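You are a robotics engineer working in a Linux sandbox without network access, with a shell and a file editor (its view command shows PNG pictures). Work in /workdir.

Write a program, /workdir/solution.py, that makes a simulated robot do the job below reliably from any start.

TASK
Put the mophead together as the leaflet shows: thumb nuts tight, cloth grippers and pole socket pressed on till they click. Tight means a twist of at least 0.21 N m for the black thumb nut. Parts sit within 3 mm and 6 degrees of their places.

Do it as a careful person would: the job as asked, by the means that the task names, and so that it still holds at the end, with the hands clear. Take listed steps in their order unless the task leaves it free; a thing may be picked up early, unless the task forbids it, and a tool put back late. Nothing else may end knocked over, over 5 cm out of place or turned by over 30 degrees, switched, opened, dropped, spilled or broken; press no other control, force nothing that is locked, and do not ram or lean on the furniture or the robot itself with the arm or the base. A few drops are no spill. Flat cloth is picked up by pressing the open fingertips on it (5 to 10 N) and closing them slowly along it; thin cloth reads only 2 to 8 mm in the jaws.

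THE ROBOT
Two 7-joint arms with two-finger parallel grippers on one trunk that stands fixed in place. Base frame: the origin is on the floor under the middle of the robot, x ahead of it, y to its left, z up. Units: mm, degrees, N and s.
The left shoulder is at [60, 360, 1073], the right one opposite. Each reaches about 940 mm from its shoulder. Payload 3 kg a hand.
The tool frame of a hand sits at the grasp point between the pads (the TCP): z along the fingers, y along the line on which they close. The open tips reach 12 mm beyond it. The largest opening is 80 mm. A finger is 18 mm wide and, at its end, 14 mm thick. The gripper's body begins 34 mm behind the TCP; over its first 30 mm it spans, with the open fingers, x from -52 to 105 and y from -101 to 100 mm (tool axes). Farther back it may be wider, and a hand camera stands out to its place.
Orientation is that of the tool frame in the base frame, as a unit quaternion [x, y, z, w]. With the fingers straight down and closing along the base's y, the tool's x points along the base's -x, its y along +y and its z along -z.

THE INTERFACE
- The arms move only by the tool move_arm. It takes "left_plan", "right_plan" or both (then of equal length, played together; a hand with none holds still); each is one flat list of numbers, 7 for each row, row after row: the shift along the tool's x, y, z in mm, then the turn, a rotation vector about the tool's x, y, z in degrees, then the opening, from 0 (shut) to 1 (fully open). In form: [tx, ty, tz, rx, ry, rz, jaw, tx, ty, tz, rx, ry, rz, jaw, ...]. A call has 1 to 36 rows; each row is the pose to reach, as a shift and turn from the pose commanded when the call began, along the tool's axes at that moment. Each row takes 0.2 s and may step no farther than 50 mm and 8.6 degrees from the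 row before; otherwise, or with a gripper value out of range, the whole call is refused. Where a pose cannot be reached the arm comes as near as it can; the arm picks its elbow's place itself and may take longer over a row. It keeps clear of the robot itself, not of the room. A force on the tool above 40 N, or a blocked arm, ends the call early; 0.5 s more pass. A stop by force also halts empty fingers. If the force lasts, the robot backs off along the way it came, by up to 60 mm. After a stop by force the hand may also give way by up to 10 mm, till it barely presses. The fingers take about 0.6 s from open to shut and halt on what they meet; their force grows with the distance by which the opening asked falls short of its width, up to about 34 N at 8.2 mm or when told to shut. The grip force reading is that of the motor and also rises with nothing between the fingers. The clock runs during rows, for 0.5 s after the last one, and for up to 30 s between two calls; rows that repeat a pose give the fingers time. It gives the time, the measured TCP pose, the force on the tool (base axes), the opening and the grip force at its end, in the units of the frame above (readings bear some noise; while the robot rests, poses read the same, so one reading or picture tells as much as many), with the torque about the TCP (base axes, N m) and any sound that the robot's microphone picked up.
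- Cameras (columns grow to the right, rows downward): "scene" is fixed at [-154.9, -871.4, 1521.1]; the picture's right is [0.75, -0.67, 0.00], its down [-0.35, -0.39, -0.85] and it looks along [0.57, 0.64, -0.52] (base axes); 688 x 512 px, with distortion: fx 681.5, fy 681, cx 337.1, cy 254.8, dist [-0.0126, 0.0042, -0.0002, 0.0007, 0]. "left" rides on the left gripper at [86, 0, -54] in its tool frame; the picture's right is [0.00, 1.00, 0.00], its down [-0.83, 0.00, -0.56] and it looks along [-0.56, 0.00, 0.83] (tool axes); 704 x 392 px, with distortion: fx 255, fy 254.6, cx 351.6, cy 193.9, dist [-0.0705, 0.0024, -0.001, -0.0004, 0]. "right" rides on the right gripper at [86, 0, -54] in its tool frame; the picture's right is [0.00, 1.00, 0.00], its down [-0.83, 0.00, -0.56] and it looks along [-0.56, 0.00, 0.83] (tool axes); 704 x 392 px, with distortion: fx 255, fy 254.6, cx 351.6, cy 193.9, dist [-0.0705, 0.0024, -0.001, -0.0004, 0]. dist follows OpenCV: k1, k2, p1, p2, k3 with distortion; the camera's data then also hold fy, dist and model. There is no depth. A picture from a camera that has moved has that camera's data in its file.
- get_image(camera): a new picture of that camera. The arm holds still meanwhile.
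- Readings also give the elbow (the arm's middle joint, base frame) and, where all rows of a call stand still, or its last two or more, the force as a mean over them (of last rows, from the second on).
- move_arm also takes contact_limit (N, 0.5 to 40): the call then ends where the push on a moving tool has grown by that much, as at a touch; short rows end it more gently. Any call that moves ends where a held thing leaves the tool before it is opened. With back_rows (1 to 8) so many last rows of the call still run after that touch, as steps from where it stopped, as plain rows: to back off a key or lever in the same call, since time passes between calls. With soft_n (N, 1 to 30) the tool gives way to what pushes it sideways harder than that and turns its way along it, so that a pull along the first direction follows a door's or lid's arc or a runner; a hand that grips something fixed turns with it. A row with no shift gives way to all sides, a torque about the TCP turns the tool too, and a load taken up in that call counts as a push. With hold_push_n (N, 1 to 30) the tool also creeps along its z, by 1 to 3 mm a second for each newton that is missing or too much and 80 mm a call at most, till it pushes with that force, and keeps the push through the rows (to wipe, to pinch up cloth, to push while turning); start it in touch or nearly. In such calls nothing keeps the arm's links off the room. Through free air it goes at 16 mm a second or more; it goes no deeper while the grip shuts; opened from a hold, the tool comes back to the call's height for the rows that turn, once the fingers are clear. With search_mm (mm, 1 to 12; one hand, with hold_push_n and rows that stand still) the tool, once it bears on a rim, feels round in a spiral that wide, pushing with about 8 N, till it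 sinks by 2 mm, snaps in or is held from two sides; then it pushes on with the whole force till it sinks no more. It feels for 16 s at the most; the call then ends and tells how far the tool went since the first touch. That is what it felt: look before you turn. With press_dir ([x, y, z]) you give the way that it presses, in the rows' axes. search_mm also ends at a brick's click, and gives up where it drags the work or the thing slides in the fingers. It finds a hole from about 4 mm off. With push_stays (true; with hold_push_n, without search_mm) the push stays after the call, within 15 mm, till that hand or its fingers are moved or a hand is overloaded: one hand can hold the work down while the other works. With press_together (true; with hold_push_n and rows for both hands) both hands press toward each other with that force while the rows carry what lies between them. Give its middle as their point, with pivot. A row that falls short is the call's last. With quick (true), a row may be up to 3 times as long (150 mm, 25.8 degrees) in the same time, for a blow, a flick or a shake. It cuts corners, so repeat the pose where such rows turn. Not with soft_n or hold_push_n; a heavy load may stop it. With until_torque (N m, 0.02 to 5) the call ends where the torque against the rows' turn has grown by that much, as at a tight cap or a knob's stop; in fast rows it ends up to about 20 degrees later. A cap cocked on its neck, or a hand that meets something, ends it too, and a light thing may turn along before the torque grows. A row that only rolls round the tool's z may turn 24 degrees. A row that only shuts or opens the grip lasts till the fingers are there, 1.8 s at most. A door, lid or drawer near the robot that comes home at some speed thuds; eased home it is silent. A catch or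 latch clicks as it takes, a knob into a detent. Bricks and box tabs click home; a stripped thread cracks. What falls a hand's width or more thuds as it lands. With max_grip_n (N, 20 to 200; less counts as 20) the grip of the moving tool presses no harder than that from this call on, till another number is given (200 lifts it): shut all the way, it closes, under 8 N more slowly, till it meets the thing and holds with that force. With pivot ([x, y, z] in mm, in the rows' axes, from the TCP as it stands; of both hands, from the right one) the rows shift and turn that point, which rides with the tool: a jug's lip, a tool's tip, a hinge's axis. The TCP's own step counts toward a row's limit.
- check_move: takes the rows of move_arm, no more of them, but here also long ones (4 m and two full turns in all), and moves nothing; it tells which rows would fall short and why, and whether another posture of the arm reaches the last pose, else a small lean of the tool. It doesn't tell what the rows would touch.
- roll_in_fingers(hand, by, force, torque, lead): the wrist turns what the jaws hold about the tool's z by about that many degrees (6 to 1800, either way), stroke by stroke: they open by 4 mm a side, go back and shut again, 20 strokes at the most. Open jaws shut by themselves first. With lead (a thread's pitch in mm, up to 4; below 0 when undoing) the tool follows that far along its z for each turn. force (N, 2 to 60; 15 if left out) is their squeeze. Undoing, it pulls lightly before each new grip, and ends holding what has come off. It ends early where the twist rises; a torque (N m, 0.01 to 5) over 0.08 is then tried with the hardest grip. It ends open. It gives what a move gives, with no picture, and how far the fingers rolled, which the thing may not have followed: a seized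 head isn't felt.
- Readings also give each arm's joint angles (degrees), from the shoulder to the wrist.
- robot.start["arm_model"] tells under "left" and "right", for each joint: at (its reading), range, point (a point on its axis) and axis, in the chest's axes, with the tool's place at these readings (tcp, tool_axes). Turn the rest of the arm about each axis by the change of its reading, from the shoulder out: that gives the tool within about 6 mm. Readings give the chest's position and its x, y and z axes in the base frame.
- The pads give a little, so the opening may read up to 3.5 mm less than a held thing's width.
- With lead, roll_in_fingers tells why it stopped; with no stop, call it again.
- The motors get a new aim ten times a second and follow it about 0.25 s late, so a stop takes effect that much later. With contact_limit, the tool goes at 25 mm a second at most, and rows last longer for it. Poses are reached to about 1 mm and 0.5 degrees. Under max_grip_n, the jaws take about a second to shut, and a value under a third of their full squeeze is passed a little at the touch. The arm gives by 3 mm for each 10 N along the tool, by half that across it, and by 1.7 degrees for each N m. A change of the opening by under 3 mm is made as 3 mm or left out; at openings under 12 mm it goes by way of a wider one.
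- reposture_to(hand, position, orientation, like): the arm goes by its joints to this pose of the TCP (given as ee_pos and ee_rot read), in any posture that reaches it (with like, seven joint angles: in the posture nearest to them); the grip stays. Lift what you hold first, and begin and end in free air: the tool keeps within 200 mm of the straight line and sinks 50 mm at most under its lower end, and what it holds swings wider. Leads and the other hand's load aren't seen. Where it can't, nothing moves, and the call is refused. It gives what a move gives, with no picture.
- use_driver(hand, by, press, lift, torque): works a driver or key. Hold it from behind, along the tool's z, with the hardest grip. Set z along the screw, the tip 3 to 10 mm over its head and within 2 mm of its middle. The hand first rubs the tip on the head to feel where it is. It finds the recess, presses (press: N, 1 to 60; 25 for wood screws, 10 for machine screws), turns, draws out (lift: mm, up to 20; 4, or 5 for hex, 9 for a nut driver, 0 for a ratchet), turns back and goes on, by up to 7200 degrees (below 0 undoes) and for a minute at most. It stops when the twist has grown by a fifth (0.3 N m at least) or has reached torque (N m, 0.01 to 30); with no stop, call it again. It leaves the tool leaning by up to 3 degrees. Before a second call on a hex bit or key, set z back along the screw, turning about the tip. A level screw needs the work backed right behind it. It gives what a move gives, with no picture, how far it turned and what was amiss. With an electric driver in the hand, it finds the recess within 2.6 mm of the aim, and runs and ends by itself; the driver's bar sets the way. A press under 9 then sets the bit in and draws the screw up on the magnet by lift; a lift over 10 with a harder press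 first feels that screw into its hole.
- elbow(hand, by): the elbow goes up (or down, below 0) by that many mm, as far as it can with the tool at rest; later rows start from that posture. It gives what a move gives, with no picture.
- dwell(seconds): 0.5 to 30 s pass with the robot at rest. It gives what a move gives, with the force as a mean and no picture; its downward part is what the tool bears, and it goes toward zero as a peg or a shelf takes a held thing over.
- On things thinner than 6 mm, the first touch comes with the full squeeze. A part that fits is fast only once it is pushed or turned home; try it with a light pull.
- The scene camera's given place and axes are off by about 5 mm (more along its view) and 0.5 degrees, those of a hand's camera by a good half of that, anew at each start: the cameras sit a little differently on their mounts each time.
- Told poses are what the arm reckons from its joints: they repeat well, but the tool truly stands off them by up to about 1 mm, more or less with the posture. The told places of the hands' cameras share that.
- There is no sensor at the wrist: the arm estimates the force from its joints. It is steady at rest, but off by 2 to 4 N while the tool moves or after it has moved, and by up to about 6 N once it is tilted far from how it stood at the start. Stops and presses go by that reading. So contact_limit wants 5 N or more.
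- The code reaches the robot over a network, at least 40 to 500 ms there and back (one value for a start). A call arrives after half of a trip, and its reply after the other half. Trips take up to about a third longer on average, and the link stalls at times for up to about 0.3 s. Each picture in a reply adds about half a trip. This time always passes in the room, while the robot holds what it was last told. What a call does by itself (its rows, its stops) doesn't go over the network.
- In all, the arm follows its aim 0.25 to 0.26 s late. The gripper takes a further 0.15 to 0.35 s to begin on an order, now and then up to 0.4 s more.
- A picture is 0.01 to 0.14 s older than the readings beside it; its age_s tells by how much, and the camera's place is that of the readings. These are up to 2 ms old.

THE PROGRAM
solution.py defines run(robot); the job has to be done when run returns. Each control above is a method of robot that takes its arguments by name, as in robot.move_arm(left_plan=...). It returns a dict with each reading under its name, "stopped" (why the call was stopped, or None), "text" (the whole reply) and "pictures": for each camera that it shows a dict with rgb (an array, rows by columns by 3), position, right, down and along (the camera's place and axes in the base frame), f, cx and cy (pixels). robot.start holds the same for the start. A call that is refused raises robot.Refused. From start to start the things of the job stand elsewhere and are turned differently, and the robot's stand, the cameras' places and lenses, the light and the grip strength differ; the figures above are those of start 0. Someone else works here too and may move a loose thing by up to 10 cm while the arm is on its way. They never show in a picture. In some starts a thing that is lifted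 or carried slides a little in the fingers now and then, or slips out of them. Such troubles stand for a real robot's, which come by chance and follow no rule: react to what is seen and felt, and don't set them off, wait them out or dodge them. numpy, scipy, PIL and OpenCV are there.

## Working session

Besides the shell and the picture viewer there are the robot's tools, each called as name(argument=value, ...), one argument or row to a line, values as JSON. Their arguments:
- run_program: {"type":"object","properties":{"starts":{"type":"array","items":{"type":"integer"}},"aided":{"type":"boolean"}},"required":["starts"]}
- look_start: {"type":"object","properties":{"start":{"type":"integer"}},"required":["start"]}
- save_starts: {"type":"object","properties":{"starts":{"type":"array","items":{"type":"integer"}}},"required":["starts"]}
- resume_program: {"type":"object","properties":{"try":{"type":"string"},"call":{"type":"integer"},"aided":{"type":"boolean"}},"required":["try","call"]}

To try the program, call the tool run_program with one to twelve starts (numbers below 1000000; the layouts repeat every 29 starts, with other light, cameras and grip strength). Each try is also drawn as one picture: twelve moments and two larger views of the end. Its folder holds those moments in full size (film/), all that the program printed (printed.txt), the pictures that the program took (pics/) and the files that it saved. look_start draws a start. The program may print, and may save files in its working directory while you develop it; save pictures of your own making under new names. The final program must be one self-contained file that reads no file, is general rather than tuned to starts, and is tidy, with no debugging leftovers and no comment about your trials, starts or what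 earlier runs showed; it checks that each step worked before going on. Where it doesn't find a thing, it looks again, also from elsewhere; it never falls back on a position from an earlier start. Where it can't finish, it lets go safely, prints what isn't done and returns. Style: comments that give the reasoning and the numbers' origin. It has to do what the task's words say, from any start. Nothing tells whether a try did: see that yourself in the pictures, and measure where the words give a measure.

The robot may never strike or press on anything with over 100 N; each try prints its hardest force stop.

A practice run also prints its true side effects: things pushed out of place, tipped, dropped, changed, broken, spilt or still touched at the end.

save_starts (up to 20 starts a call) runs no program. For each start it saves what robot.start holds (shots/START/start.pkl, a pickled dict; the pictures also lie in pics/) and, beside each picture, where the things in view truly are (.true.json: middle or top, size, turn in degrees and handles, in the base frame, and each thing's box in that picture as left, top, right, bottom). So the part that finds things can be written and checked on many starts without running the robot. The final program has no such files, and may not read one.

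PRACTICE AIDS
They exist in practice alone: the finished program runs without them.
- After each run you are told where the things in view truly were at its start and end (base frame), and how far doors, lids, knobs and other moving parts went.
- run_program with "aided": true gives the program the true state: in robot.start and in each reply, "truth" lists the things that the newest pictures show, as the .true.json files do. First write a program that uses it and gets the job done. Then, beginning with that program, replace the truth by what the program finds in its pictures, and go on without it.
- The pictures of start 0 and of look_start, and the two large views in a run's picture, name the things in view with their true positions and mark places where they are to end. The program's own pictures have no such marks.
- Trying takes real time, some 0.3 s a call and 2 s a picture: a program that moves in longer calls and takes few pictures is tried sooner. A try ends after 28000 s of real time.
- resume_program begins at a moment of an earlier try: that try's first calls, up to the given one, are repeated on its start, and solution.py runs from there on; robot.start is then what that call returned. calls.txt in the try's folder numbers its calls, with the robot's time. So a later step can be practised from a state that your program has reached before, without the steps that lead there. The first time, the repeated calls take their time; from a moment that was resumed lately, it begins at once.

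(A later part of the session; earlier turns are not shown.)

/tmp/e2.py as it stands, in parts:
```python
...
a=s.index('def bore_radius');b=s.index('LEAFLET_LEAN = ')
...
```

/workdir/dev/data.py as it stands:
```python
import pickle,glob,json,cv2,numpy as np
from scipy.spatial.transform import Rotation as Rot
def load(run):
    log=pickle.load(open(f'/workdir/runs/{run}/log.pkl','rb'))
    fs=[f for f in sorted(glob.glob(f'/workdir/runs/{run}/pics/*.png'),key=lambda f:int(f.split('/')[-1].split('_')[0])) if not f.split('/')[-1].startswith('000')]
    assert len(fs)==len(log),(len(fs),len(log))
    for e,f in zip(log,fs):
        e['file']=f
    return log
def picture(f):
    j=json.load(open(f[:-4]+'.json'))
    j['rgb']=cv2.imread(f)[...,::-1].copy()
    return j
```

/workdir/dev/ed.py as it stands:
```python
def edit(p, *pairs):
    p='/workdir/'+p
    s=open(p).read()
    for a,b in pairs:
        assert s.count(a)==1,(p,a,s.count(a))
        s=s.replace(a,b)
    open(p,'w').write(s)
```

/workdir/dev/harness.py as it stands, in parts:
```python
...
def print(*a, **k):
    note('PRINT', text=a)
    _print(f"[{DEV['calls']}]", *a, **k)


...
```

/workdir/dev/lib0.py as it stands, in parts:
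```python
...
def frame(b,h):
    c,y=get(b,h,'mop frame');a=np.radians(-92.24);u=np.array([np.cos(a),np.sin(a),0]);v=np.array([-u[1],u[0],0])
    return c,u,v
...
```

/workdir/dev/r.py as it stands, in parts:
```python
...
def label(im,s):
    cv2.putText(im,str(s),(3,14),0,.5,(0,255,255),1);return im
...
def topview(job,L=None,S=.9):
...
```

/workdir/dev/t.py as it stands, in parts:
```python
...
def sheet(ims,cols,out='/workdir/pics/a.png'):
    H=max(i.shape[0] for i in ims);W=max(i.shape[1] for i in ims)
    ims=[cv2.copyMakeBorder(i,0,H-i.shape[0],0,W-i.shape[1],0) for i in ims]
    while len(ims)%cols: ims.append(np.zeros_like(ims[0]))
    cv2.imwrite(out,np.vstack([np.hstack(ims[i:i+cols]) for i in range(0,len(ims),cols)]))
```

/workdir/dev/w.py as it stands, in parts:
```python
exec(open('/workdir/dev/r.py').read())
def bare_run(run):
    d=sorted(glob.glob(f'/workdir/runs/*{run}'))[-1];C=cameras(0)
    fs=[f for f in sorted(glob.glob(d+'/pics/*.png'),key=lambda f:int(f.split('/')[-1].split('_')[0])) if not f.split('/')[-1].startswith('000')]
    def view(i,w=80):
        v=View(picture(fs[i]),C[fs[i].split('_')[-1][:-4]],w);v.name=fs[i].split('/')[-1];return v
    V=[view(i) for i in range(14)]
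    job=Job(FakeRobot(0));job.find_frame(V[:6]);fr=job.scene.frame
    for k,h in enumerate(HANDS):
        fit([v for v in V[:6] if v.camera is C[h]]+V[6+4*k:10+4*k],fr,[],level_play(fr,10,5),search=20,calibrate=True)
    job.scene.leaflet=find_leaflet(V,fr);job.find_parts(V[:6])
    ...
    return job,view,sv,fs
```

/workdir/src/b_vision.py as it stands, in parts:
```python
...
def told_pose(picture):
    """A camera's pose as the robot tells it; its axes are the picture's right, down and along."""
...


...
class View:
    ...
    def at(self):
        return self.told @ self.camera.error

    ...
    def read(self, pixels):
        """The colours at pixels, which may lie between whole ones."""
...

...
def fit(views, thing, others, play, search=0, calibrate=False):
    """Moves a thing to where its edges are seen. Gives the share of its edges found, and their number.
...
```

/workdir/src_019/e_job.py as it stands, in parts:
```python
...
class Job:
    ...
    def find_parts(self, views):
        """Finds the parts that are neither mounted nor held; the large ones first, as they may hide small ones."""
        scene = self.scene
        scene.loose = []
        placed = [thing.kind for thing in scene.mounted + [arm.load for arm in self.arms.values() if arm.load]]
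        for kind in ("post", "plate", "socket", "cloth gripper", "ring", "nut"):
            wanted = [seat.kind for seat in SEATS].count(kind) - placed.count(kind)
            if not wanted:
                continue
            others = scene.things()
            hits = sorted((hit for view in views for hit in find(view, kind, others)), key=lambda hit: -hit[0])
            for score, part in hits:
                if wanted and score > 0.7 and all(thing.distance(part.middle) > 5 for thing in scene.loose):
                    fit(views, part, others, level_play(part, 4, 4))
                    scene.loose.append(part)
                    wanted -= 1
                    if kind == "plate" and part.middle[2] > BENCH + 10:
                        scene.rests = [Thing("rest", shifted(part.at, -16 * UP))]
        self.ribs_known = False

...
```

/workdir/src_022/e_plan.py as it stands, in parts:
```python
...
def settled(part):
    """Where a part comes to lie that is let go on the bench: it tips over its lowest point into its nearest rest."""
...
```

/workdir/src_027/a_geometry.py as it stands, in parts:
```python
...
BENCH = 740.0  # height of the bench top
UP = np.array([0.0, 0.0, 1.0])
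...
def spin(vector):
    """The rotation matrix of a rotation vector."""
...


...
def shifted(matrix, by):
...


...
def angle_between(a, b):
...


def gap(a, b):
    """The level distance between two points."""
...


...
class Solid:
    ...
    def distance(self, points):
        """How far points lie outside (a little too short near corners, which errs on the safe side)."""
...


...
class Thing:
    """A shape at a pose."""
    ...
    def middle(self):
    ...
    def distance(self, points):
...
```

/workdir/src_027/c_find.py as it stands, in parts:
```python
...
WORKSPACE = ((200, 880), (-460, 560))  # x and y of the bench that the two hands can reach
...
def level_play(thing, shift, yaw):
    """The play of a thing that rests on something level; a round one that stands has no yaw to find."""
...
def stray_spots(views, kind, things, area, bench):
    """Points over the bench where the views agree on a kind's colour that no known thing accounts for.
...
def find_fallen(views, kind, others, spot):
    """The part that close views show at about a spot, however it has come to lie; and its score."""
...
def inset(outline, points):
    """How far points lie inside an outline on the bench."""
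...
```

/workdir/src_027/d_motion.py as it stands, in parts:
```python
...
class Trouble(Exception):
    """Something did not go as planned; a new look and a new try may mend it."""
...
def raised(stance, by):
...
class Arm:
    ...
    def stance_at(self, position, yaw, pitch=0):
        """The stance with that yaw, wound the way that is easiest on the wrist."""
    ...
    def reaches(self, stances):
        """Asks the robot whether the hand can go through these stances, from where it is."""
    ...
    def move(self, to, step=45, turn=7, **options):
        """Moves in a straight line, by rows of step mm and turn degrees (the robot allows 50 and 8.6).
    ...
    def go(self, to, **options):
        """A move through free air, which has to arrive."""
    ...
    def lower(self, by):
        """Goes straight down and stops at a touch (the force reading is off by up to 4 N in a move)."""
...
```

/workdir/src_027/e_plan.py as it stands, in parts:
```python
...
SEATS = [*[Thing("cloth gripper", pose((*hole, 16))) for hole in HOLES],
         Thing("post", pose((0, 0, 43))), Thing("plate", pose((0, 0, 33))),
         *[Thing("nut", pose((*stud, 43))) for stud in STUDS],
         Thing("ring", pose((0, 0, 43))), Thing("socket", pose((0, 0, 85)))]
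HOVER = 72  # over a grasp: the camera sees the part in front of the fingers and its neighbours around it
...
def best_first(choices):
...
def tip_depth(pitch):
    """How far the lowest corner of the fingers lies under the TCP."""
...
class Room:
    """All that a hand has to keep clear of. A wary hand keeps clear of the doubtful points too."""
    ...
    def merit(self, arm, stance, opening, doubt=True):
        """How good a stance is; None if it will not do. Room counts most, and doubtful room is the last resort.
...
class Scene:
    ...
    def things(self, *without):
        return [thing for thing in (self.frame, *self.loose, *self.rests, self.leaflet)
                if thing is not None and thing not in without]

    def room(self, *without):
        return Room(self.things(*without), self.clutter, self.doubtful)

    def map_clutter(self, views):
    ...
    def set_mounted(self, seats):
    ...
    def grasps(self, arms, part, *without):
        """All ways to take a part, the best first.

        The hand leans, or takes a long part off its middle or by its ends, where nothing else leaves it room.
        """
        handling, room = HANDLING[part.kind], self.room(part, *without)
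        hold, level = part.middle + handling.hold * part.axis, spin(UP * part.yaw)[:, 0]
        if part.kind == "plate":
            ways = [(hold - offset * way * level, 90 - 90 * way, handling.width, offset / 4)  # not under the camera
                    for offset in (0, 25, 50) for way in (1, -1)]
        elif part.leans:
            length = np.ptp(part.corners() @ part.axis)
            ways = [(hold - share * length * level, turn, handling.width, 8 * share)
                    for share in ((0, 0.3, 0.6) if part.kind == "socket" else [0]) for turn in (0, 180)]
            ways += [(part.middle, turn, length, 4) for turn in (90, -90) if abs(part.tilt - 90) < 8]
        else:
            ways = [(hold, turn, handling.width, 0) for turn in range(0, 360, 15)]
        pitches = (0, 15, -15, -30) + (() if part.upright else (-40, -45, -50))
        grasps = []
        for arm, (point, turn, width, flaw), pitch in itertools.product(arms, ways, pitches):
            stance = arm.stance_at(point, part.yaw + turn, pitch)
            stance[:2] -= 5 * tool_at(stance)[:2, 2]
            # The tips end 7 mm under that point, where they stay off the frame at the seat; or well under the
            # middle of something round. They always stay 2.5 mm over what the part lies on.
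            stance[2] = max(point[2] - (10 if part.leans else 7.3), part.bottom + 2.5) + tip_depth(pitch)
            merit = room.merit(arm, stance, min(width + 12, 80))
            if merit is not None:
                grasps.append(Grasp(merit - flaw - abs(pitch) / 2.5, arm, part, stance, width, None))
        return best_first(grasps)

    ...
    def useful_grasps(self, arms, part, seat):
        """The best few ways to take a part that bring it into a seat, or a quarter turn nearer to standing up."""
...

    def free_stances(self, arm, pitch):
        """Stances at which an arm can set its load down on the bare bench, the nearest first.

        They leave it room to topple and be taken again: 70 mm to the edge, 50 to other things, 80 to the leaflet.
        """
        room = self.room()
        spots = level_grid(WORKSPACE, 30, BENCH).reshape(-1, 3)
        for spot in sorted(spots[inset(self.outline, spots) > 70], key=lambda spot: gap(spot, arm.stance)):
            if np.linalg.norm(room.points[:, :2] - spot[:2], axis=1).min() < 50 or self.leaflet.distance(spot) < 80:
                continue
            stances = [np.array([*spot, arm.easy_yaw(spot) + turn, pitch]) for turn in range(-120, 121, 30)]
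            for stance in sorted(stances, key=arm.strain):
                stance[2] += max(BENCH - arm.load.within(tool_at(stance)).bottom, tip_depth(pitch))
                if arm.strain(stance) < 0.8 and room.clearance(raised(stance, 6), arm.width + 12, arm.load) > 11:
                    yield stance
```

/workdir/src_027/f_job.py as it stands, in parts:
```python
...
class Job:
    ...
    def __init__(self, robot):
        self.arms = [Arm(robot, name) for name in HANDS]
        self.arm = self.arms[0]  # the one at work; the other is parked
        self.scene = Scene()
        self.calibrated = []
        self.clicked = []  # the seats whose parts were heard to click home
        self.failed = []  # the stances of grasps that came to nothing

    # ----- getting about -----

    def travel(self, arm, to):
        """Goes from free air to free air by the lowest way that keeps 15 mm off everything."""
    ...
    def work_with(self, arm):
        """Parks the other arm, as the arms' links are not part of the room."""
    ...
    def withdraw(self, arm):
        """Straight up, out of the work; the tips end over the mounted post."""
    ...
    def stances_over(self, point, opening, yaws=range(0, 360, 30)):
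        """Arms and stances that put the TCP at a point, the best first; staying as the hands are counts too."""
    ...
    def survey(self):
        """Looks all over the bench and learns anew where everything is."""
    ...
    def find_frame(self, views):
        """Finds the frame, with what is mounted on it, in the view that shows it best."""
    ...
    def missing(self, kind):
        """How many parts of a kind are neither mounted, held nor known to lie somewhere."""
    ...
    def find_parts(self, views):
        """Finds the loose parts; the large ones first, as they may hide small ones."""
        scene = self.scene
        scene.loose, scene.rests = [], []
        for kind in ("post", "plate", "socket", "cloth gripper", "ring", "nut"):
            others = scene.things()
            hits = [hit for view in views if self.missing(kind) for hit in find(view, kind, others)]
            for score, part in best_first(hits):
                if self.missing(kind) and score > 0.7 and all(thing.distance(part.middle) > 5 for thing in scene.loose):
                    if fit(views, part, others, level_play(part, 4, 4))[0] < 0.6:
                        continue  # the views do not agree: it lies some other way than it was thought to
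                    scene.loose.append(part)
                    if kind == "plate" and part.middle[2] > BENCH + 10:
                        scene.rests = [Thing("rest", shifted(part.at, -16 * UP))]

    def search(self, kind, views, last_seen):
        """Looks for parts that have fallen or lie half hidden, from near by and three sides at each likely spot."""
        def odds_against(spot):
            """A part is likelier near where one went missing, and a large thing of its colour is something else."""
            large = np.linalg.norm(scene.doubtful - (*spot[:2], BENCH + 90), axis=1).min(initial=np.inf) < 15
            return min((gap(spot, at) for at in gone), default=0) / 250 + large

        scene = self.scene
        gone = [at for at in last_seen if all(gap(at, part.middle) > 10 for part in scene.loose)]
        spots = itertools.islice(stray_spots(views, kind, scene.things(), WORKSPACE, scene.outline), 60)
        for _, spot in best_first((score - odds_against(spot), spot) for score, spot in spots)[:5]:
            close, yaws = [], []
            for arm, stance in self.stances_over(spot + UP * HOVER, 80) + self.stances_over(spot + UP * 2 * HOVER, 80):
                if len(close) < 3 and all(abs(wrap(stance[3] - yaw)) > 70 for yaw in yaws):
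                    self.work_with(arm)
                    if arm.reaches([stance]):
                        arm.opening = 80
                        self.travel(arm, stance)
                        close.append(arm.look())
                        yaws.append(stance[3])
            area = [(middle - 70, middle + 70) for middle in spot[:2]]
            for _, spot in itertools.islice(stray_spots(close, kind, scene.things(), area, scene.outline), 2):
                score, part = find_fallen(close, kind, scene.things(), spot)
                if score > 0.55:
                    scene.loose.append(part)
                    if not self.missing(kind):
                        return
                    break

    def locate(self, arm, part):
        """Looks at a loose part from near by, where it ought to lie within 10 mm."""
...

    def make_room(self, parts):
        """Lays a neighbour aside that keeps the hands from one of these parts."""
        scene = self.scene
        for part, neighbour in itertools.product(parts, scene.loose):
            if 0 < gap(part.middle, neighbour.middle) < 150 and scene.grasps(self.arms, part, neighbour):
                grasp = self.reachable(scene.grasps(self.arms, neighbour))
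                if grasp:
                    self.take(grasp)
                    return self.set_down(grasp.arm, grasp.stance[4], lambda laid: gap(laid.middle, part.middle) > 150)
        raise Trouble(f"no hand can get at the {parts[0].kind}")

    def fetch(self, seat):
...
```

```bash
cd /workdir && cat dev/t.py; for r in 1039 1041 1043 1019; do echo == $r; cat runs/027_start$r/printed.txt; ls runs/027_start$r; done; ls runs/027_start1043/film
```

```text
import sys,glob,time
sys.path.insert(0,'/workdir/dev')
from data import *
for _f in sorted(glob.glob('/workdir/src/[a-f]_*.py')): exec(compile(open(_f).read(),_f,'exec'))
np.set_printoptions(precision=2,suppress=True,linewidth=200)
NAMES={'mop frame':'frame','swivel post':'post','keeper plate':'plate','yellow marker ring':'ring','pole socket':'socket','black thumb nut':'nut','cloth gripper':'cloth gripper'}
def true_thing(t):
    k=NAMES[t['name']];c=np.array(t['centre'],float);R=spin(UP*t['yaw'])
    if k=='frame': c[2]=740
    if k=='socket' and t['tilt']>45: R=R@spin([0,90,0])
    return Thing(k,pose(c,R))
def cameras(s):
    d=pickle.load(open(f'/workdir/shots/{s%29}/start.pkl','rb'))
    return {h:Camera(d['pictures'][h],pose(d[h+'_ee_pos'],Rotation.from_quat(d[h+'_ee_rot']).as_matrix())) for h in HANDS}
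def dataset(run,s):
    L=load(run);C=cameras(s);T={}
    for e in L:
        e['view']=View(picture(e['file']),C[e['hand']],e['width'])
        for t in e['truth']: T[(t['name'],tuple(t['centre']))]=t
    return L,C,[true_thing(t) for t in T.values() if t['name'] in NAMES],list(T.values())
def show(I):
    l,b=I[...,0],I[...,1]/5
    return np.clip(np.dstack([l+b,l,l-b])*170,0,255).astype(np.uint8)
def overlay(view,things,others=(),scale=3,crop=None,hand=False):
    im=show(view.image)
    im=cv2.resize(im,None,fx=scale,fy=scale,interpolation=cv2.INTER_CUBIC)
    P=[]
    for t in things:
        e=Edges(view,t,[o for o in [*things,*others] if o is not t])
        if not len(e.points): continue
        q,w=e.match(1.5);P.append(e.pixels)
        for p,ww in zip(e.pixels,w): cv2.circle(im,tuple(int(round(x)) for x in (p+.5)*scale-.5),1,(0,255,0) if ww>0 else (0,0,255),-1)
    if hand:
        eye=place(np.linalg.inv(view.tool),view.eye)
        for so in view.hand.solids:
            for p in view.project(place(view.tool,so.seen_edges(eye,1.)[0])): cv2.circle(im,tuple(int(round(x)) for x in (p+.5)*scale-.5),1,(255,0,255),-1)
    if crop=='auto' and P:
        P=np.concatenate(P);c=((P.min(0)+P.max(0))/2).astype(int);h=60
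        c=np.clip(c,h,view.size-h);crop=(c[0]-h,c[1]-h,c[0]+h,c[1]+h)
    if crop is not None and crop!='auto': im=im[crop[1]*scale:crop[3]*scale,crop[0]*scale:crop[2]*scale]
    return np.ascontiguousarray(im[::-1,::-1])
def sheet(ims,cols,out='/workdir/pics/a.png'):
    H=max(i.shape[0] for i in ims);W=max(i.shape[1] for i in ims)
    ims=[cv2.copyMakeBorder(i,0,H-i.shape[0],0,W-i.shape[1],0) for i in ims]
    while len(ims)%cols: ims.append(np.zeros_like(ims[0]))
    cv2.imwrite(out,np.vstack([np.hstack(ims[i:i+cols]) for i in range(0,len(ims),cols)]))
== 1039
Looking again: the plate slipped out of the left hand.
Looking again: no hand can get at the plate.
Looking again: no hand can get at the plate.
Looking again: no hand can get at the plate.
Looking again: no hand can get at the plate.
Looking again: no hand can get at the plate.
Looking again: no hand can get at the plate.
Looking again: no loose plate is to be seen.
Looking again: no hand can get at the plate.
Looking again: no hand can get at the plate.
Not done: plate, nut, nut, ring, socket
calls.txt
film
film.png
pics
printed.txt
solution.py
== 1041
Looking again: the post slipped out of the right hand.
Looking again: the post slipped out of the left hand.
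Looking again: no hand can get at the post.
Looking again: no hand can get at the post.
Looking again: no hand can get at the post.
Looking again: no hand can get at the post.
Looking again: no hand can get at the post.
Looking again: no hand can get at the post.
Looking again: no hand can get at the post.
Looking again: no hand can get at the post.
Not done: post, plate, nut, nut, ring, socket
calls.txt
film
film.png
pics
printed.txt
solution.py
== 1043
Looking again: the plate slipped out of the right hand.
Looking again: no loose plate is to be seen.
Looking again: no loose plate is to be seen.
Looking again: no loose plate is to be seen.
Looking again: no loose plate is to be seen.
Looking again: no loose plate is to be seen.
Looking again: no loose plate is to be seen.
Looking again: no loose plate is to be seen.
Looking again: no loose plate is to be seen.
Looking again: no loose plate is to be seen.
Not done: plate, nut, nut, ring, socket
calls.txt
film
film.png
pics
printed.txt
solution.py
== 1019
Looking again: the cloth gripper has slid in the jaws.
Looking again: the left hand does not reach [440. 220. 967.].
Looking again: the cloth gripper is not where it was seen.
Looking again: the post has slid in the jaws.
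Looking again: the left hand does not reach [440. 220. 967.].
Looking again: the plate has slid in the jaws.
The mophead is put together.
calls.txt
film
film.png
pics
printed.txt
solution.py
00_0s.png
01_49s.png
02_99s.png
03_160s.png
04_251s.png
05_357s.png
06_558s.png
07_732s.png
08_907s.png
09_1122s.png
10_1324s.png
11_1556s.png
```

```bash
cd /workdir && cat > /tmp/w2.py <<'E'
exec(open('/workdir/dev/w.py').read())
ims=[]
for run,pt in (('start1039',(448,88,752)),('start1041',(413,116,759)),('start1043',(407,-40,752))):
    job,view,sv,fs=bare_run(run)
    # closest views to the point after last survey start
    cand=[]
    for i in range(sv[-3],len(fs)):
        tp=told_pose(json.load(open(fs[i][:-4]+'.json')))
        d=np.array(pt)-tp[:3,3]
        if angle_between(d,tp[:3,2])<40: cand.append((np.linalg.norm(d),i))
    cand.sort()
    print(run,sv,cand[:4])
    for _,i in cand[:1]+cand[2:3]:
        ims.append(label(cv2.imread(fs[i])[::-1,::-1].copy(),run+' '+str(i)))
sheet(ims,2)
E
python /tmp/w2.py
```

```text
start1039 [0, 57, 69, 78, 87, 96, 105, 114, 138, 147] [(np.float64(179.93070888539287), 153), (np.float64(183.8393320266368), 133), (np.float64(186.82114441358075), 145), (np.float64(206.04518921828773), 155)]
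start1041 [0, 41, 52, 61, 70, 79, 88, 97, 106, 115] [(np.float64(151.55873448930618), 122), (np.float64(151.73084722626444), 114), (np.float64(151.90786681406595), 113), (np.float64(152.28768827452862), 123)]
start1043 [0, 46, 67, 88, 108, 132, 156, 177, 197, 215] [(np.float64(140.5291784648298), 206), (np.float64(145.95441069046188), 191), (np.float64(147.1749978766774), 226), (np.float64(152.19070273837363), 221)]
```

View /workdir/pics/a.png

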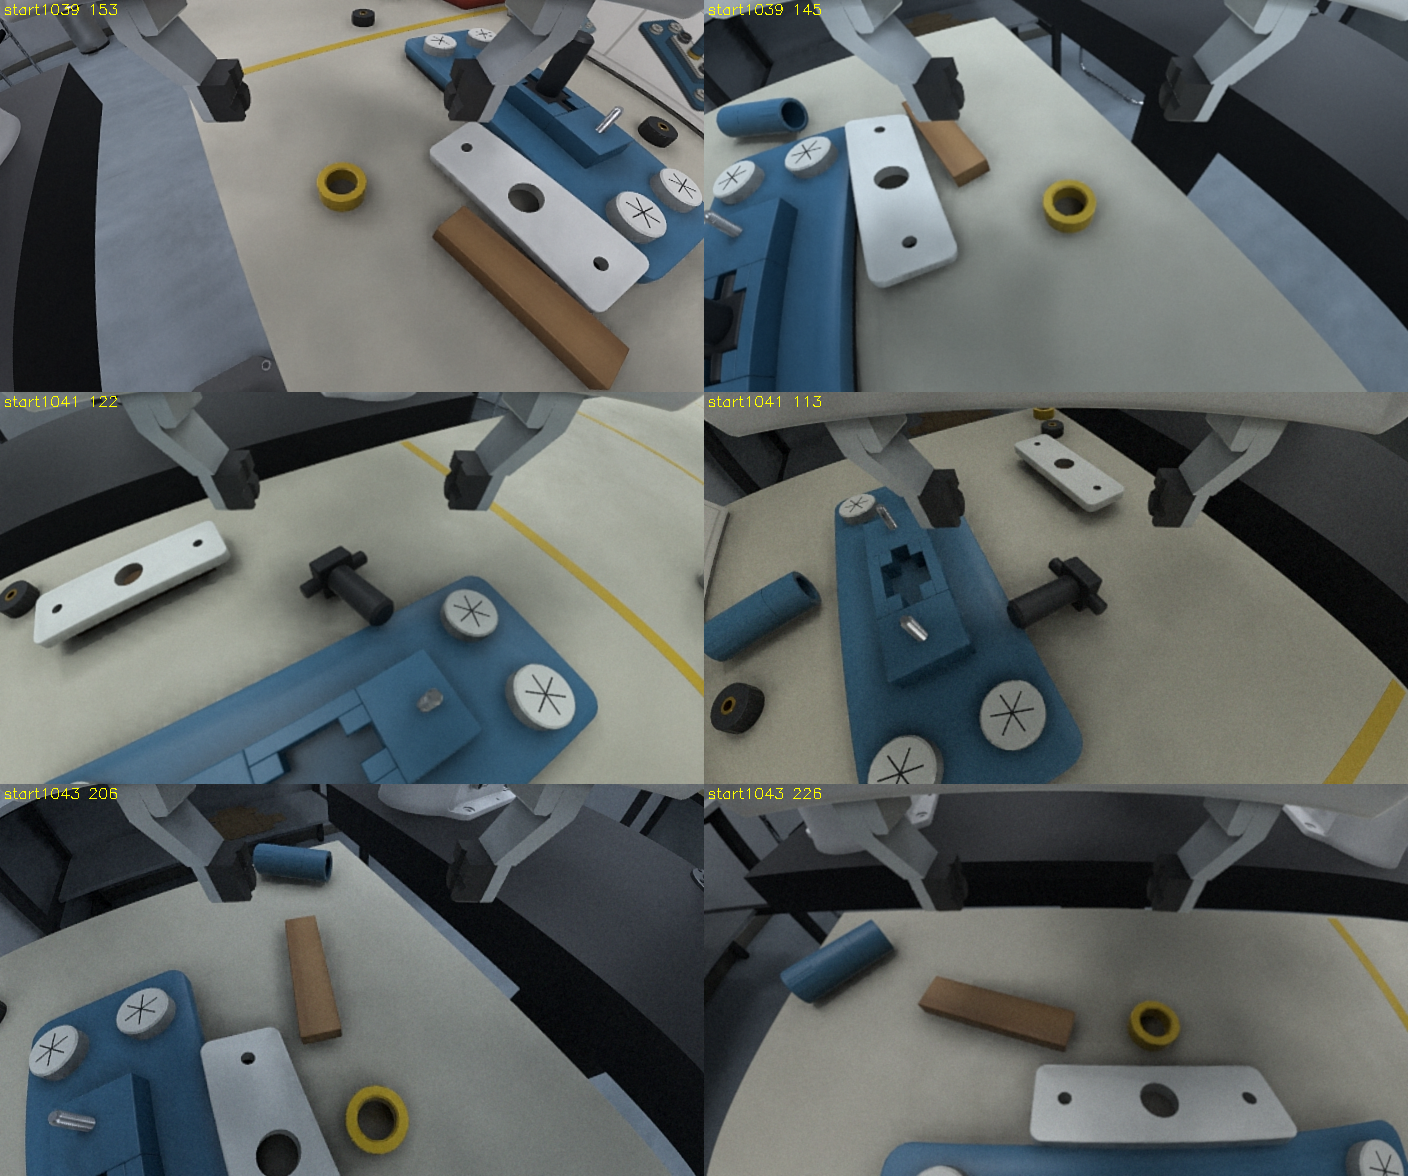

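```bash
cd /workdir && cat > /tmp/w3.py <<'E'
exec(open('/workdir/dev/w.py').read())
job,view,sv,fs=bare_run('start1043');sc=job.scene
i=sv[1];V=[view(j,0 if fs[j].endswith('right.png') else 38) for j in range(i,i+6)]
sc.set_mounted(SEATS[:5]);job.find_frame(V);job.find_parts(V);sc.map_clutter(V)
for s,spot in itertools.islice(stray_spots(V,'plate',sc.things(),WORKSPACE,sc.outline),12):
    print(round(s,2),spot.round(),'large',np.linalg.norm(sc.doubtful - (*spot[:2], BENCH + 90), axis=1).min(initial=np.inf).round(), 'stances',len(job.stances_over(spot+UP*HOVER,80)),len(job.stances_over(spot+UP*2*HOVER,80)))
E
python /tmp/w3.py; head -c 1500 runs/027_start1019/calls.txt; grep -n -i "short\|stopp" runs/027_start1019/calls.txt | head
```

```text
0.79 [630. 420. 771.] large 1.0 stances 0 10
0.78 [406. -33. 767.] large 2.0 stances 20 20
0.7 [547. 289. 774.] large 58.0 stances 6 10
0.57 [803. 441. 778.] large 3.0 stances 0 10
0.49 [ 412. -155.  771.] large 91.0 stances 20 20
0.42 [415.  92. 772.] large 96.0 stances 20 20
0.41 [688. 478. 762.] large 3.0 stances 2 10
0.4 [ 283. -211.  770.] large 175.0 stances 10 10
0.38 [506. 427. 769.] large 70.0 stances 10 10
0.37 [552. 535. 773.] large 113.0 stances 10 10
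0.37 [ 525. -268.  770.] large 229.0 stances 20 20
0.34 [ 365. -271.  771.] large 201.0 stances 20 20
1 1.9 s move_arm
2 2.1 s get_image
3 4.2 s move_arm
4 4.5 s get_image
5 7.1 s move_arm
6 7.4 s get_image
7 12.9 s move_arm
8 13.2 s get_image
9 18.7 s move_arm
10 18.9 s get_image
11 21.0 s move_arm
12 21.3 s get_image
13 27.9 s move_arm
14 30.0 s move_arm
15 30.3 s get_image
16 33.0 s move_arm
17 33.2 s get_image
18 36.9 s move_arm
19 37.2 s get_image
20 39.7 s move_arm
21 40.0 s get_image
22 44.2 s move_arm
23 48.1 s move_arm
24 48.5 s get_image
25 51.2 s move_arm
26 51.5 s get_image
27 55.2 s move_arm
28 55.5 s get_image
29 58.1 s move_arm
30 58.3 s get_image
31 77.1 s check_move
32 80.8 s move_arm
33 81.1 s get_image
34 85.2 s move_arm
35 86.4 s move_arm
36 87.8 s move_arm
37 89.2 s move_arm
38 89.5 s check_move
39 91.9 s move_arm
40 92.1 s get_image
41 93.5 s move_arm
42 94.7 s move_arm
43 94.9 s get_image
44 96.5 s move_arm
45 100.9 s move_arm
46 103.4 s move_arm
47 103.7 s get_image
48 106.4 s move_arm
49 106.6 s get_image
50 109.3 s move_arm
51 109.5 s get_image
52 115.0 s move_arm
53 115.3 s get_image
54 120.8 s move_arm
55 121.0 s get_image
56 123.2 s move_arm
57 123.5 s get_image
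58 143.2 s move_arm
59 143.5 s check_move
60 146.7 s move_arm
61 147.9 s move_arm
62 150.2 s move_arm
63 151.5 s move_arm
64 152.9 s move_arm
65 154.8 s move_arm
66 155.8 s move_arm
67 156.8 s move_arm
68 158.0 s move_arm
69 158.9 s move_arm
70 159.9 s move_arm
71 161.9 s move_arm
72 166.1 s move_arm
73 168.5 s move_arm
74 168.7 s get_image
75 171.6 s move_arm
76 171.8 s get_image
77 174.5
```

```bash
cd /workdir && cat > /tmp/e1.py <<'E'
exec(open('/workdir/dev/ed.py').read())
edit('src/e_plan.py',
('''        return [thing for thing in (self.frame, *self.loose, *self.rests, self.leaflet)
                if thing is not None and thing not in without]

    def room(self, *without):
        return Room(self.things(*without), self.clutter, self.doubtful)
''','''        return [thing for thing in (self.frame, *self.loose, self.leaflet) if thing and thing not in without]

    def room(self, *without):
        return Room(self.things(*without) + self.rests, self.clutter, self.doubtful)
'''),
('''            ways = [(hold - share * length * level, turn, handling.width, 8 * share)
                    for share in ((0, 0.3, 0.6) if part.kind == "socket" else [0]) for turn in (0, 180)]
''','''            ways = [(hold - back * part.axis, turn, handling.width, back / 9)
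                    for back in {"socket": (0, 21, 42), "post": (0, 8, 16)}.get(part.kind, [0]) for turn in (0, 180)]
'''),
('''    def free_stances(self, arm, pitch):''','''    def slides(self, part):
        """Level shifts that leave a part on the open bench, and how it lies there; short and unhindered ones first."""
        points = self.room(part).sure
        points = points[np.linalg.norm(points - part.middle, axis=1) < 240]
        points = np.concatenate([points - UP * down for down in (0, 4, 8)])  # a flat part does not pass under things
        choices = []
        for turn in range(0, 360, 10):
            met = np.zeros(len(points), bool)
            for length in range(10, 151, 10):
                shift = spin(UP * (self.frame.yaw + turn))[:, 0] * length
                met |= part.distance(points - shift) < -1
                laid = settled(Thing(part.kind, shifted(part.at, shift)))
                room = laid.distance(points).min(initial=25)
                if inset(self.outline, laid.middle) > 60 and room > 10:
                    choices.append((room - met.sum() - length / 5, shift, laid))
        return [choice[1:] for choice in best_first(choices)]

    def drags(self, arms, part):
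        """Ways to slide a part under shut fingertips to where it can be taken: the arm, its stance and the shift."""
        room, wire = self.room(part), part.wire()
        top = wire[np.linalg.norm((wire - part.middle)[:, :2], axis=1) < 17, 2].max()  # the tips span 18 by 28 mm
        for shift, laid in self.slides(part)[:40]:
            choices = []
            for arm, turn in itertools.product(arms, range(0, 360, 30)):
                start = arm.stance_at((*part.middle[:2], top + tip_depth(0)), self.frame.yaw + turn)
                end = start + (*shift, 0, 0)
                way = [*np.linspace(start, end, 6), raised(end, laid.top - top)]
                merits = [room.merit(arm, stance, 0) for stance in way]
                if None not in merits:
                    choices.append((min(merits), arm, start, shift))
            if choices and self.grasps(arms, laid, part):
                yield from (choice[1:] for choice in best_first(choices)[:2])

    def free_stances(self, arm, pitch):'''))
edit('src/f_job.py',
('''        self.failed = []  # the stances of grasps that came to nothing
''','''        self.failed = []  # the stances of grasps that came to nothing
        self.searched = []  # the spots where a lost part has been looked for in vain
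'''),
('''        scene.loose, scene.rests = [], []
''','''        scene.loose = []
'''),
('''            """A part is likelier near where one went missing, and a large thing of its colour is something else."""
            large = np.linalg.norm(scene.doubtful - (*spot[:2], BENCH + 90), axis=1).min(initial=np.inf) < 15
            return min((gap(spot, at) for at in gone), default=0) / 250 + large
''','''            """A part is likelier near where one went missing, and a broad thing is none of the small parts."""
            broad = np.linalg.norm(scene.doubtful - (*spot[:2], BENCH + 90), axis=1).min(initial=np.inf) < 15
            in_vain = sum(gap(spot, at) < 30 for at in self.searched)
            return min((gap(spot, at) for at in gone), default=0) / 250 + (broad and kind != "plate") + in_vain / 3
'''),
('''            area = [(middle - 70, middle + 70) for middle in spot[:2]]
''','''            self.searched.append(spot)
            area = [(middle - 90, middle + 90) for middle in spot[:2]]
'''),
('''                    scene.loose.append(part)
                    if not self.missing(kind):
                        return
''','''                    scene.loose.append(part)
                    self.searched.clear()
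                    if not self.missing(kind):
                        return
'''),
('''        """Lays a neighbour aside that keeps the hands from one of these parts."""
''','''        """Lays a neighbour aside that keeps the hands from one of these parts, or else drags one out into the open."""
'''),
('''        raise Trouble(f"no hand can get at the {parts[0].kind}")
''','''        for part in parts:
            for arm, stance, shift in itertools.islice(scene.drags(self.arms, part), 10):
                self.work_with(arm)
                if arm.reaches([raised(stance, HOVER), stance, stance + (*shift, 0, 0)]):
                    self.drag(arm, part, stance, shift)
                    return self.survey()
        raise Trouble(f"no hand can get at the {parts[0].kind}")
'''),
('''    def make_room(self, parts):''','''    def drag(self, arm, part, stance, shift):
        """Slides a part along under the shut fingertips, whose rubber holds it better than the bench does."""
        arm.opening = 0
        self.travel(arm, raised(stance, HOVER))
        self.locate(arm, part)
        arm.go(np.array([*part.middle[:2], *raised(stance, 15)[2:]]))
        arm.lower(22)
        arm.move(arm.stance + (*shift, 0, 0), step=np.linalg.norm(shift) / 22, hold_push_n=8)  # all in one call
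        part.at = shifted(part.at, shift)
        self.withdraw(arm)

    def make_room(self, parts):'''))
E
python /tmp/e1.py && cat > /tmp/w4.py <<'E'
exec(open('/workdir/dev/w.py').read())
ims=[]
for run,kind,n in (('start1039','plate',5),('start1041','post',4),('start1043','plate',5)):
    job,view,sv,fs=bare_run(run);sc=job.scene
    i=sv[2];V=[view(j) for j in range(i,i+6)]
    sc.set_mounted(SEATS[:n]);job.find_frame(V);job.find_parts(V);sc.map_clutter(V)
    pt={'start1039':(448,88,752),'start1041':(413,116,759),'start1043':(407,-40,752)}[run]
    cand=[]
    for j in range(sv[2],len(fs)):
        tp=told_pose(json.load(open(fs[j][:-4]+'.json')));d=np.array(pt)-tp[:3,3]
        if angle_between(d,tp[:3,2])<40 and all(np.linalg.norm(tp[:3,3]-c[2])>60 for c in cand): cand.append((np.linalg.norm(d),j,tp[:3,3]))
    close=[view(c[1]) for c in sorted(cand,key=lambda c:c[0])[:3]]
    area=[(m-90,m+90) for m in pt[:2]]
    s,sp=next(stray_spots(close,kind,sc.things(),area,sc.outline))
    t=time.time();score,p=find_fallen(close,kind,sc.things(),sp);print(run,round(s,2),sp.round(),score,p.middle.round(),p.tilt,time.time()-t)
    sc.loose.append(p);sc.map_clutter(V)
    t=time.time();g=sc.grasps(job.arms,p);print(' grasps',len(g),g and (g[0].merit,g[0].stance), len(sc.useful_grasps(job.arms,p,SEATS[n])),time.time()-t)
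    t=time.time();D=list(itertools.islice(sc.drags(job.arms,p),4));print(' drags',[(a.name,s.round(),sh.round()) for a,s,sh in D],time.time()-t)
    sc.loose+=sc.rests
    if D: sc.loose.append(settled(Thing(kind,shifted(p.at,D[0][2]))))
    ims.append(topview(job,S=.7))
sheet(ims,2)
E
python /tmp/w4.py
```

```text
start1039 0.23 [415. 147. 762.] 0.06603766488224239 [419. 143. 775.] 27.62744062724494 2.0220723152160645
 grasps 31 (np.float64(4.910453752566627), array([421.21, 142.03, 781.5 , -66.49,   0.  ])) 10 0.21383261680603027
 drags [('left', array([419., 143., 795., -98.,   0.]), array([-57.,  18.,   0.])), ('left', array([419., 143., 795., -68.,   0.]), array([-57.,  18.,   0.])), ('left', array([419., 143., 795., -68.,   0.]), array([-56., -23.,   0.])), ('left', array([419., 143., 795., -98.,   0.]), array([-56., -23.,   0.]))] 6.980586767196655
start1041 0.78 [408. 115. 759.] 0.941177644047699 [414. 116. 759.] 76.75838218665085 4.260499954223633
 grasps 0 [] 0 0.6055433750152588
 drags [('left', array([414., 116., 783., -91.,   0.]), array([-60.,   1.,   0.])), ('right', array([414., 116., 783.,  89.,   0.]), array([-60.,   1.,   0.])), ('left', array([414., 116., 783., -91.,   0.]), array([-31., -25.,   0.])), ('right', array([414., 116., 783.,  89.,   0.]), array([-31., -25.,   0.]))] 5.635430097579956
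start1043 0.71 [408. -49. 760.] 0.9354151852154403 [408. -39. 752.] 21.27776435121642 2.070143699645996
 grasps 0 [] 0 0.32526588439941406
 drags [('left', array([ 408.,  -39.,  771., -179.,    0.]), array([-28., 147.,   0.])), ('right', array([408., -39., 771.,   1.,   0.]), array([-28., 147.,   0.])), ('left', array([ 408.,  -39.,  771., -179.,    0.]), array([-26., 138.,   0.])), ('right', array([408., -39., 771.,   1.,   0.]), array([-26., 138.,   0.]))] 6.27348256111145
```

View /workdir/pics/a.png

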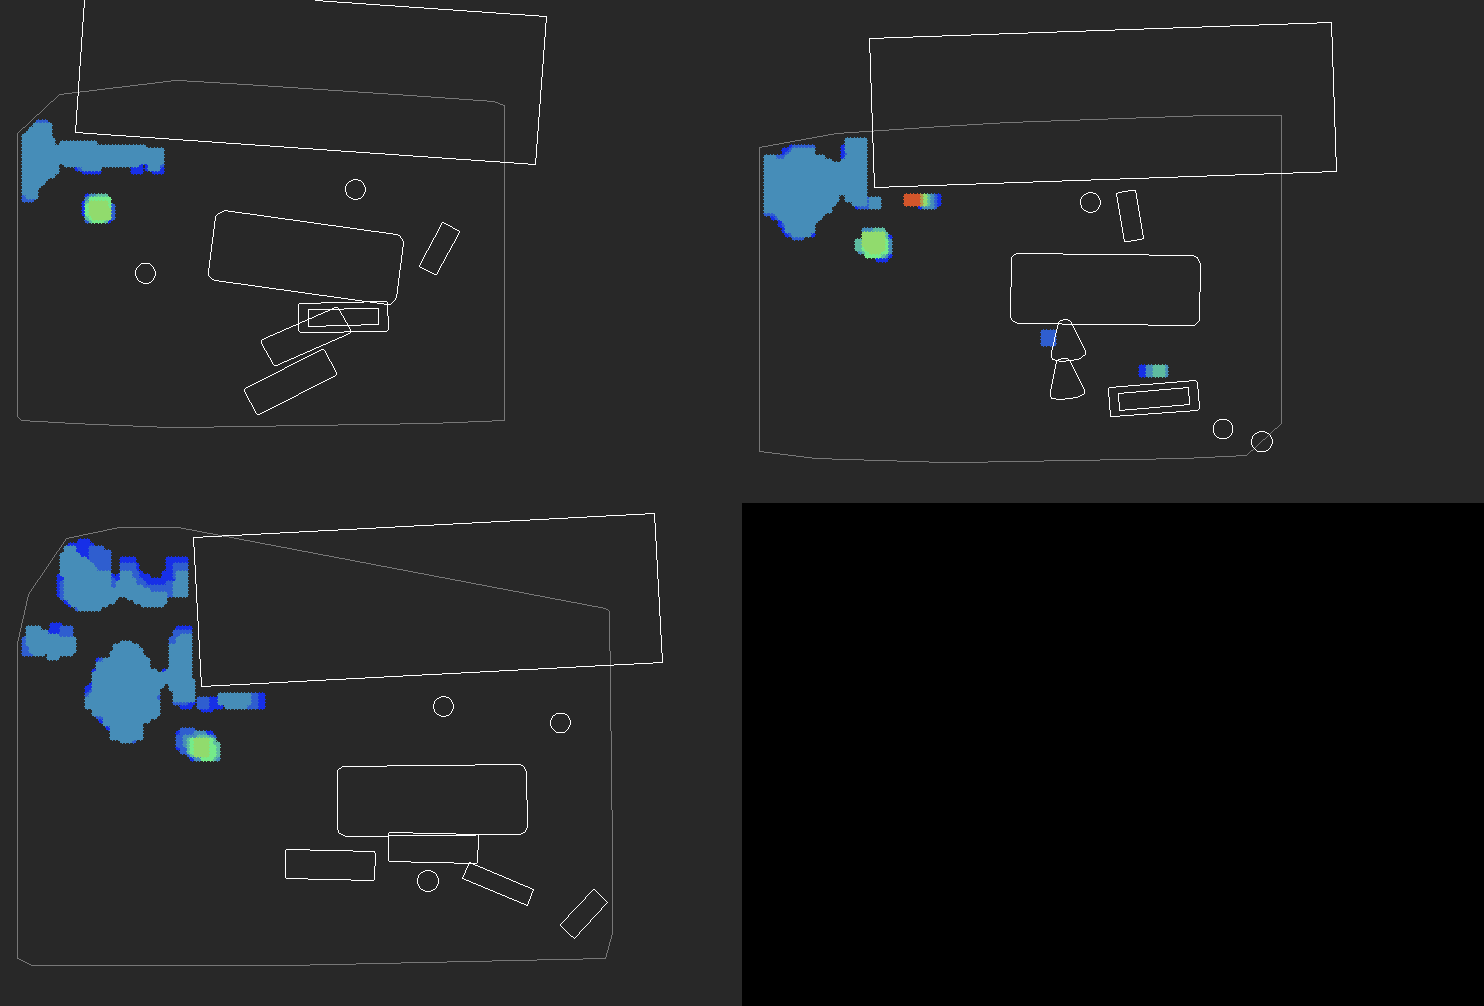

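```bash
cd /workdir && cat > /tmp/w5.py <<'E'
exec(open('/workdir/dev/w.py').read())
def check(job,V,tag):
    sc=job.scene;out=[]
    for p in sc.loose:
        others=sc.things(p)
        a=Thing(p.kind,p.at.copy());s0,_=fit(V,a,others,level_play(a,4,4))
        b=Thing(p.kind,p.at.copy());s1,_=fit(V,b,others,[4,4,4,10,10,10])
        out.append(f"{p.kind[:3]} {s0:.2f}/{s1:.2f} t{abs(b.tilt-p.tilt):.0f} z{b.middle[2]-p.middle[2]:.0f}")
    print(tag,' | '.join(out))
for run,n in (('start1039',5),('start1041',4),('start1043',5),('start1038',0),('start1040',0),('start1042',0),('start1018',0),('start1020',0)):
    job,view,sv,fs=bare_run(run);sc=job.scene
    check(job,[view(j) for j in range(6)],run)
    if n:
      for i in sv[2:4]:
        V=[view(j) for j in range(i,i+6)]
        sc.set_mounted(SEATS[:n]);job.find_frame(V);job.find_parts(V);check(job,V,'   later')
E
python /tmp/w5.py
```

```text
start1039 pos 0.97/0.98 t0 z0 | pla 0.97/0.97 t0 z0 | soc 0.96/0.96 t0 z0 | clo 0.91/0.94 t5 z0 | clo 0.96/0.93 t1 z-0 | clo 0.97/0.94 t0 z-0 | clo 0.90/0.88 t2 z-0 | nut 1.00/1.00 t1 z0 | nut 1.00/0.99 t2 z-0
   later pla 0.61/0.98 t15 z-4 | soc 0.96/0.96 t0 z1 | nut 1.00/1.00 t2 z0 | nut 1.00/0.99 t2 z-0
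   later pla 0.58/0.98 t14 z-4 | soc 0.96/0.96 t0 z0 | nut 1.00/1.00 t2 z0 | nut 0.99/0.99 t2 z-1
start1041 pos 0.96/0.95 t0 z0 | pla 0.91/0.90 t0 z-0 | soc 0.98/0.98 t0 z-0 | clo 0.91/0.89 t1 z-1 | clo 0.91/0.93 t1 z-1 | clo 0.95/0.93 t1 z-1 | clo 0.92/0.92 t1 z-1 | rin 0.92/0.94 t3 z-1 | nut 1.00/1.00 t1 z-0 | nut 1.00/1.00 t1 z-0
   later pla 0.82/0.82 t1 z0 | soc 0.98/0.98 t0 z1 | rin 0.90/0.97 t3 z-0 | nut 1.00/1.00 t0 z-0 | nut 1.00/1.00 t1 z0
   later pla 0.86/0.86 t0 z0 | soc 0.99/0.98 t0 z0 | rin 0.97/0.99 t3 z-0 | nut 1.00/1.00 t1 z-0 | nut 1.00/1.00 t0 z0
start1043 pos 0.92/0.93 t0 z0 | pla 0.98/1.00 t0 z-1 | soc 0.93/0.95 t1 z-2 | clo 0.81/0.89 t1 z-1 | clo 0.80/0.95 t0 z-2 | clo 0.86/0.91 t1 z-1 | clo 0.78/0.85 t1 z-1 | rin 0.90/0.93 t0 z-1 | nut 0.90/0.95 t4 z-1 | nut 0.87/0.98 t3 z-1
   later soc 0.92/0.95 t1 z-1 | rin 0.91/0.93 t0 z-1 | nut 0.93/0.93 t3 z-1 | nut 0.88/0.98 t1 z-1
   later soc 0.95/0.95 t0 z-1 | rin 0.93/0.95 t1 z-1 | nut 0.92/0.92 t4 z-1 | nut 0.88/0.99 t1 z-1
start1038 pos 0.95/0.96 t1 z0 | pla 0.95/0.96 t1 z0 | soc 0.94/0.94 t1 z-0 | clo 0.96/0.93 t1 z-1 | clo 0.93/0.92 t1 z-0 | clo 0.91/0.89 t1 z-0 | clo 0.88/0.86 t2 z-1 | rin 0.87/0.93 t1 z-1 | nut 1.00/1.00 t0 z0 | nut 0.97/0.99 t3 z0
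start1040 pos 0.95/0.96 t0 z1 | pla 0.99/0.99 t1 z0 | soc 0.91/0.97 t2 z0 | clo 0.97/0.96 t2 z-0 | clo 1.00/0.98 t4 z-0 | clo 0.98/0.97 t2 z-1 | clo 0.86/0.92 t3 z1 | rin 0.80/0.87 t3 z1 | nut 1.00/1.00 t1 z1 | nut 0.95/1.00 t1 z1
start1042 pos 0.97/0.98 t0 z0 | pla 0.98/0.98 t1 z-0 | soc 0.95/0.95 t1 z-0 | clo 0.95/0.93 t1 z-1 | clo 0.92/0.94 t1 z-1 | clo 0.92/0.91 t1 z-1 | clo 0.89/0.88 t1 z-0 | rin 0.93/0.94 t2 z-1 | nut 1.00/1.00 t1 z0 | nut 1.00/1.00 t1 z-0
start1018 pos 0.98/0.98 t0 z-0 | pla 0.89/0.90 t1 z0 | soc 0.85/0.91 t0 z1 | clo 0.93/0.92 t1 z-0 | clo 0.94/0.96 t0 z-0 | clo 0.93/0.93 t1 z-0 | clo 0.87/0.88 t2 z-0 | rin 0.91/0.91 t1 z0 | nut 1.00/1.00 t1 z0 | nut 0.96/1.00 t3 z1
start1020 pos 0.94/0.94 t0 z-0 | pla 0.99/1.00 t2 z-0 | soc 0.87/0.85 t3 z-1 | clo 0.92/0.95 t1 z-1 | clo 0.95/0.94 t1 z-1 | clo 0.94/0.97 t5 z-1 | clo 0.94/0.92 t1 z-1 | rin 0.91/0.93 t3 z-0 | nut 1.00/1.00 t2 z-0 | nut 1.00/0.99 t2 z-0
```

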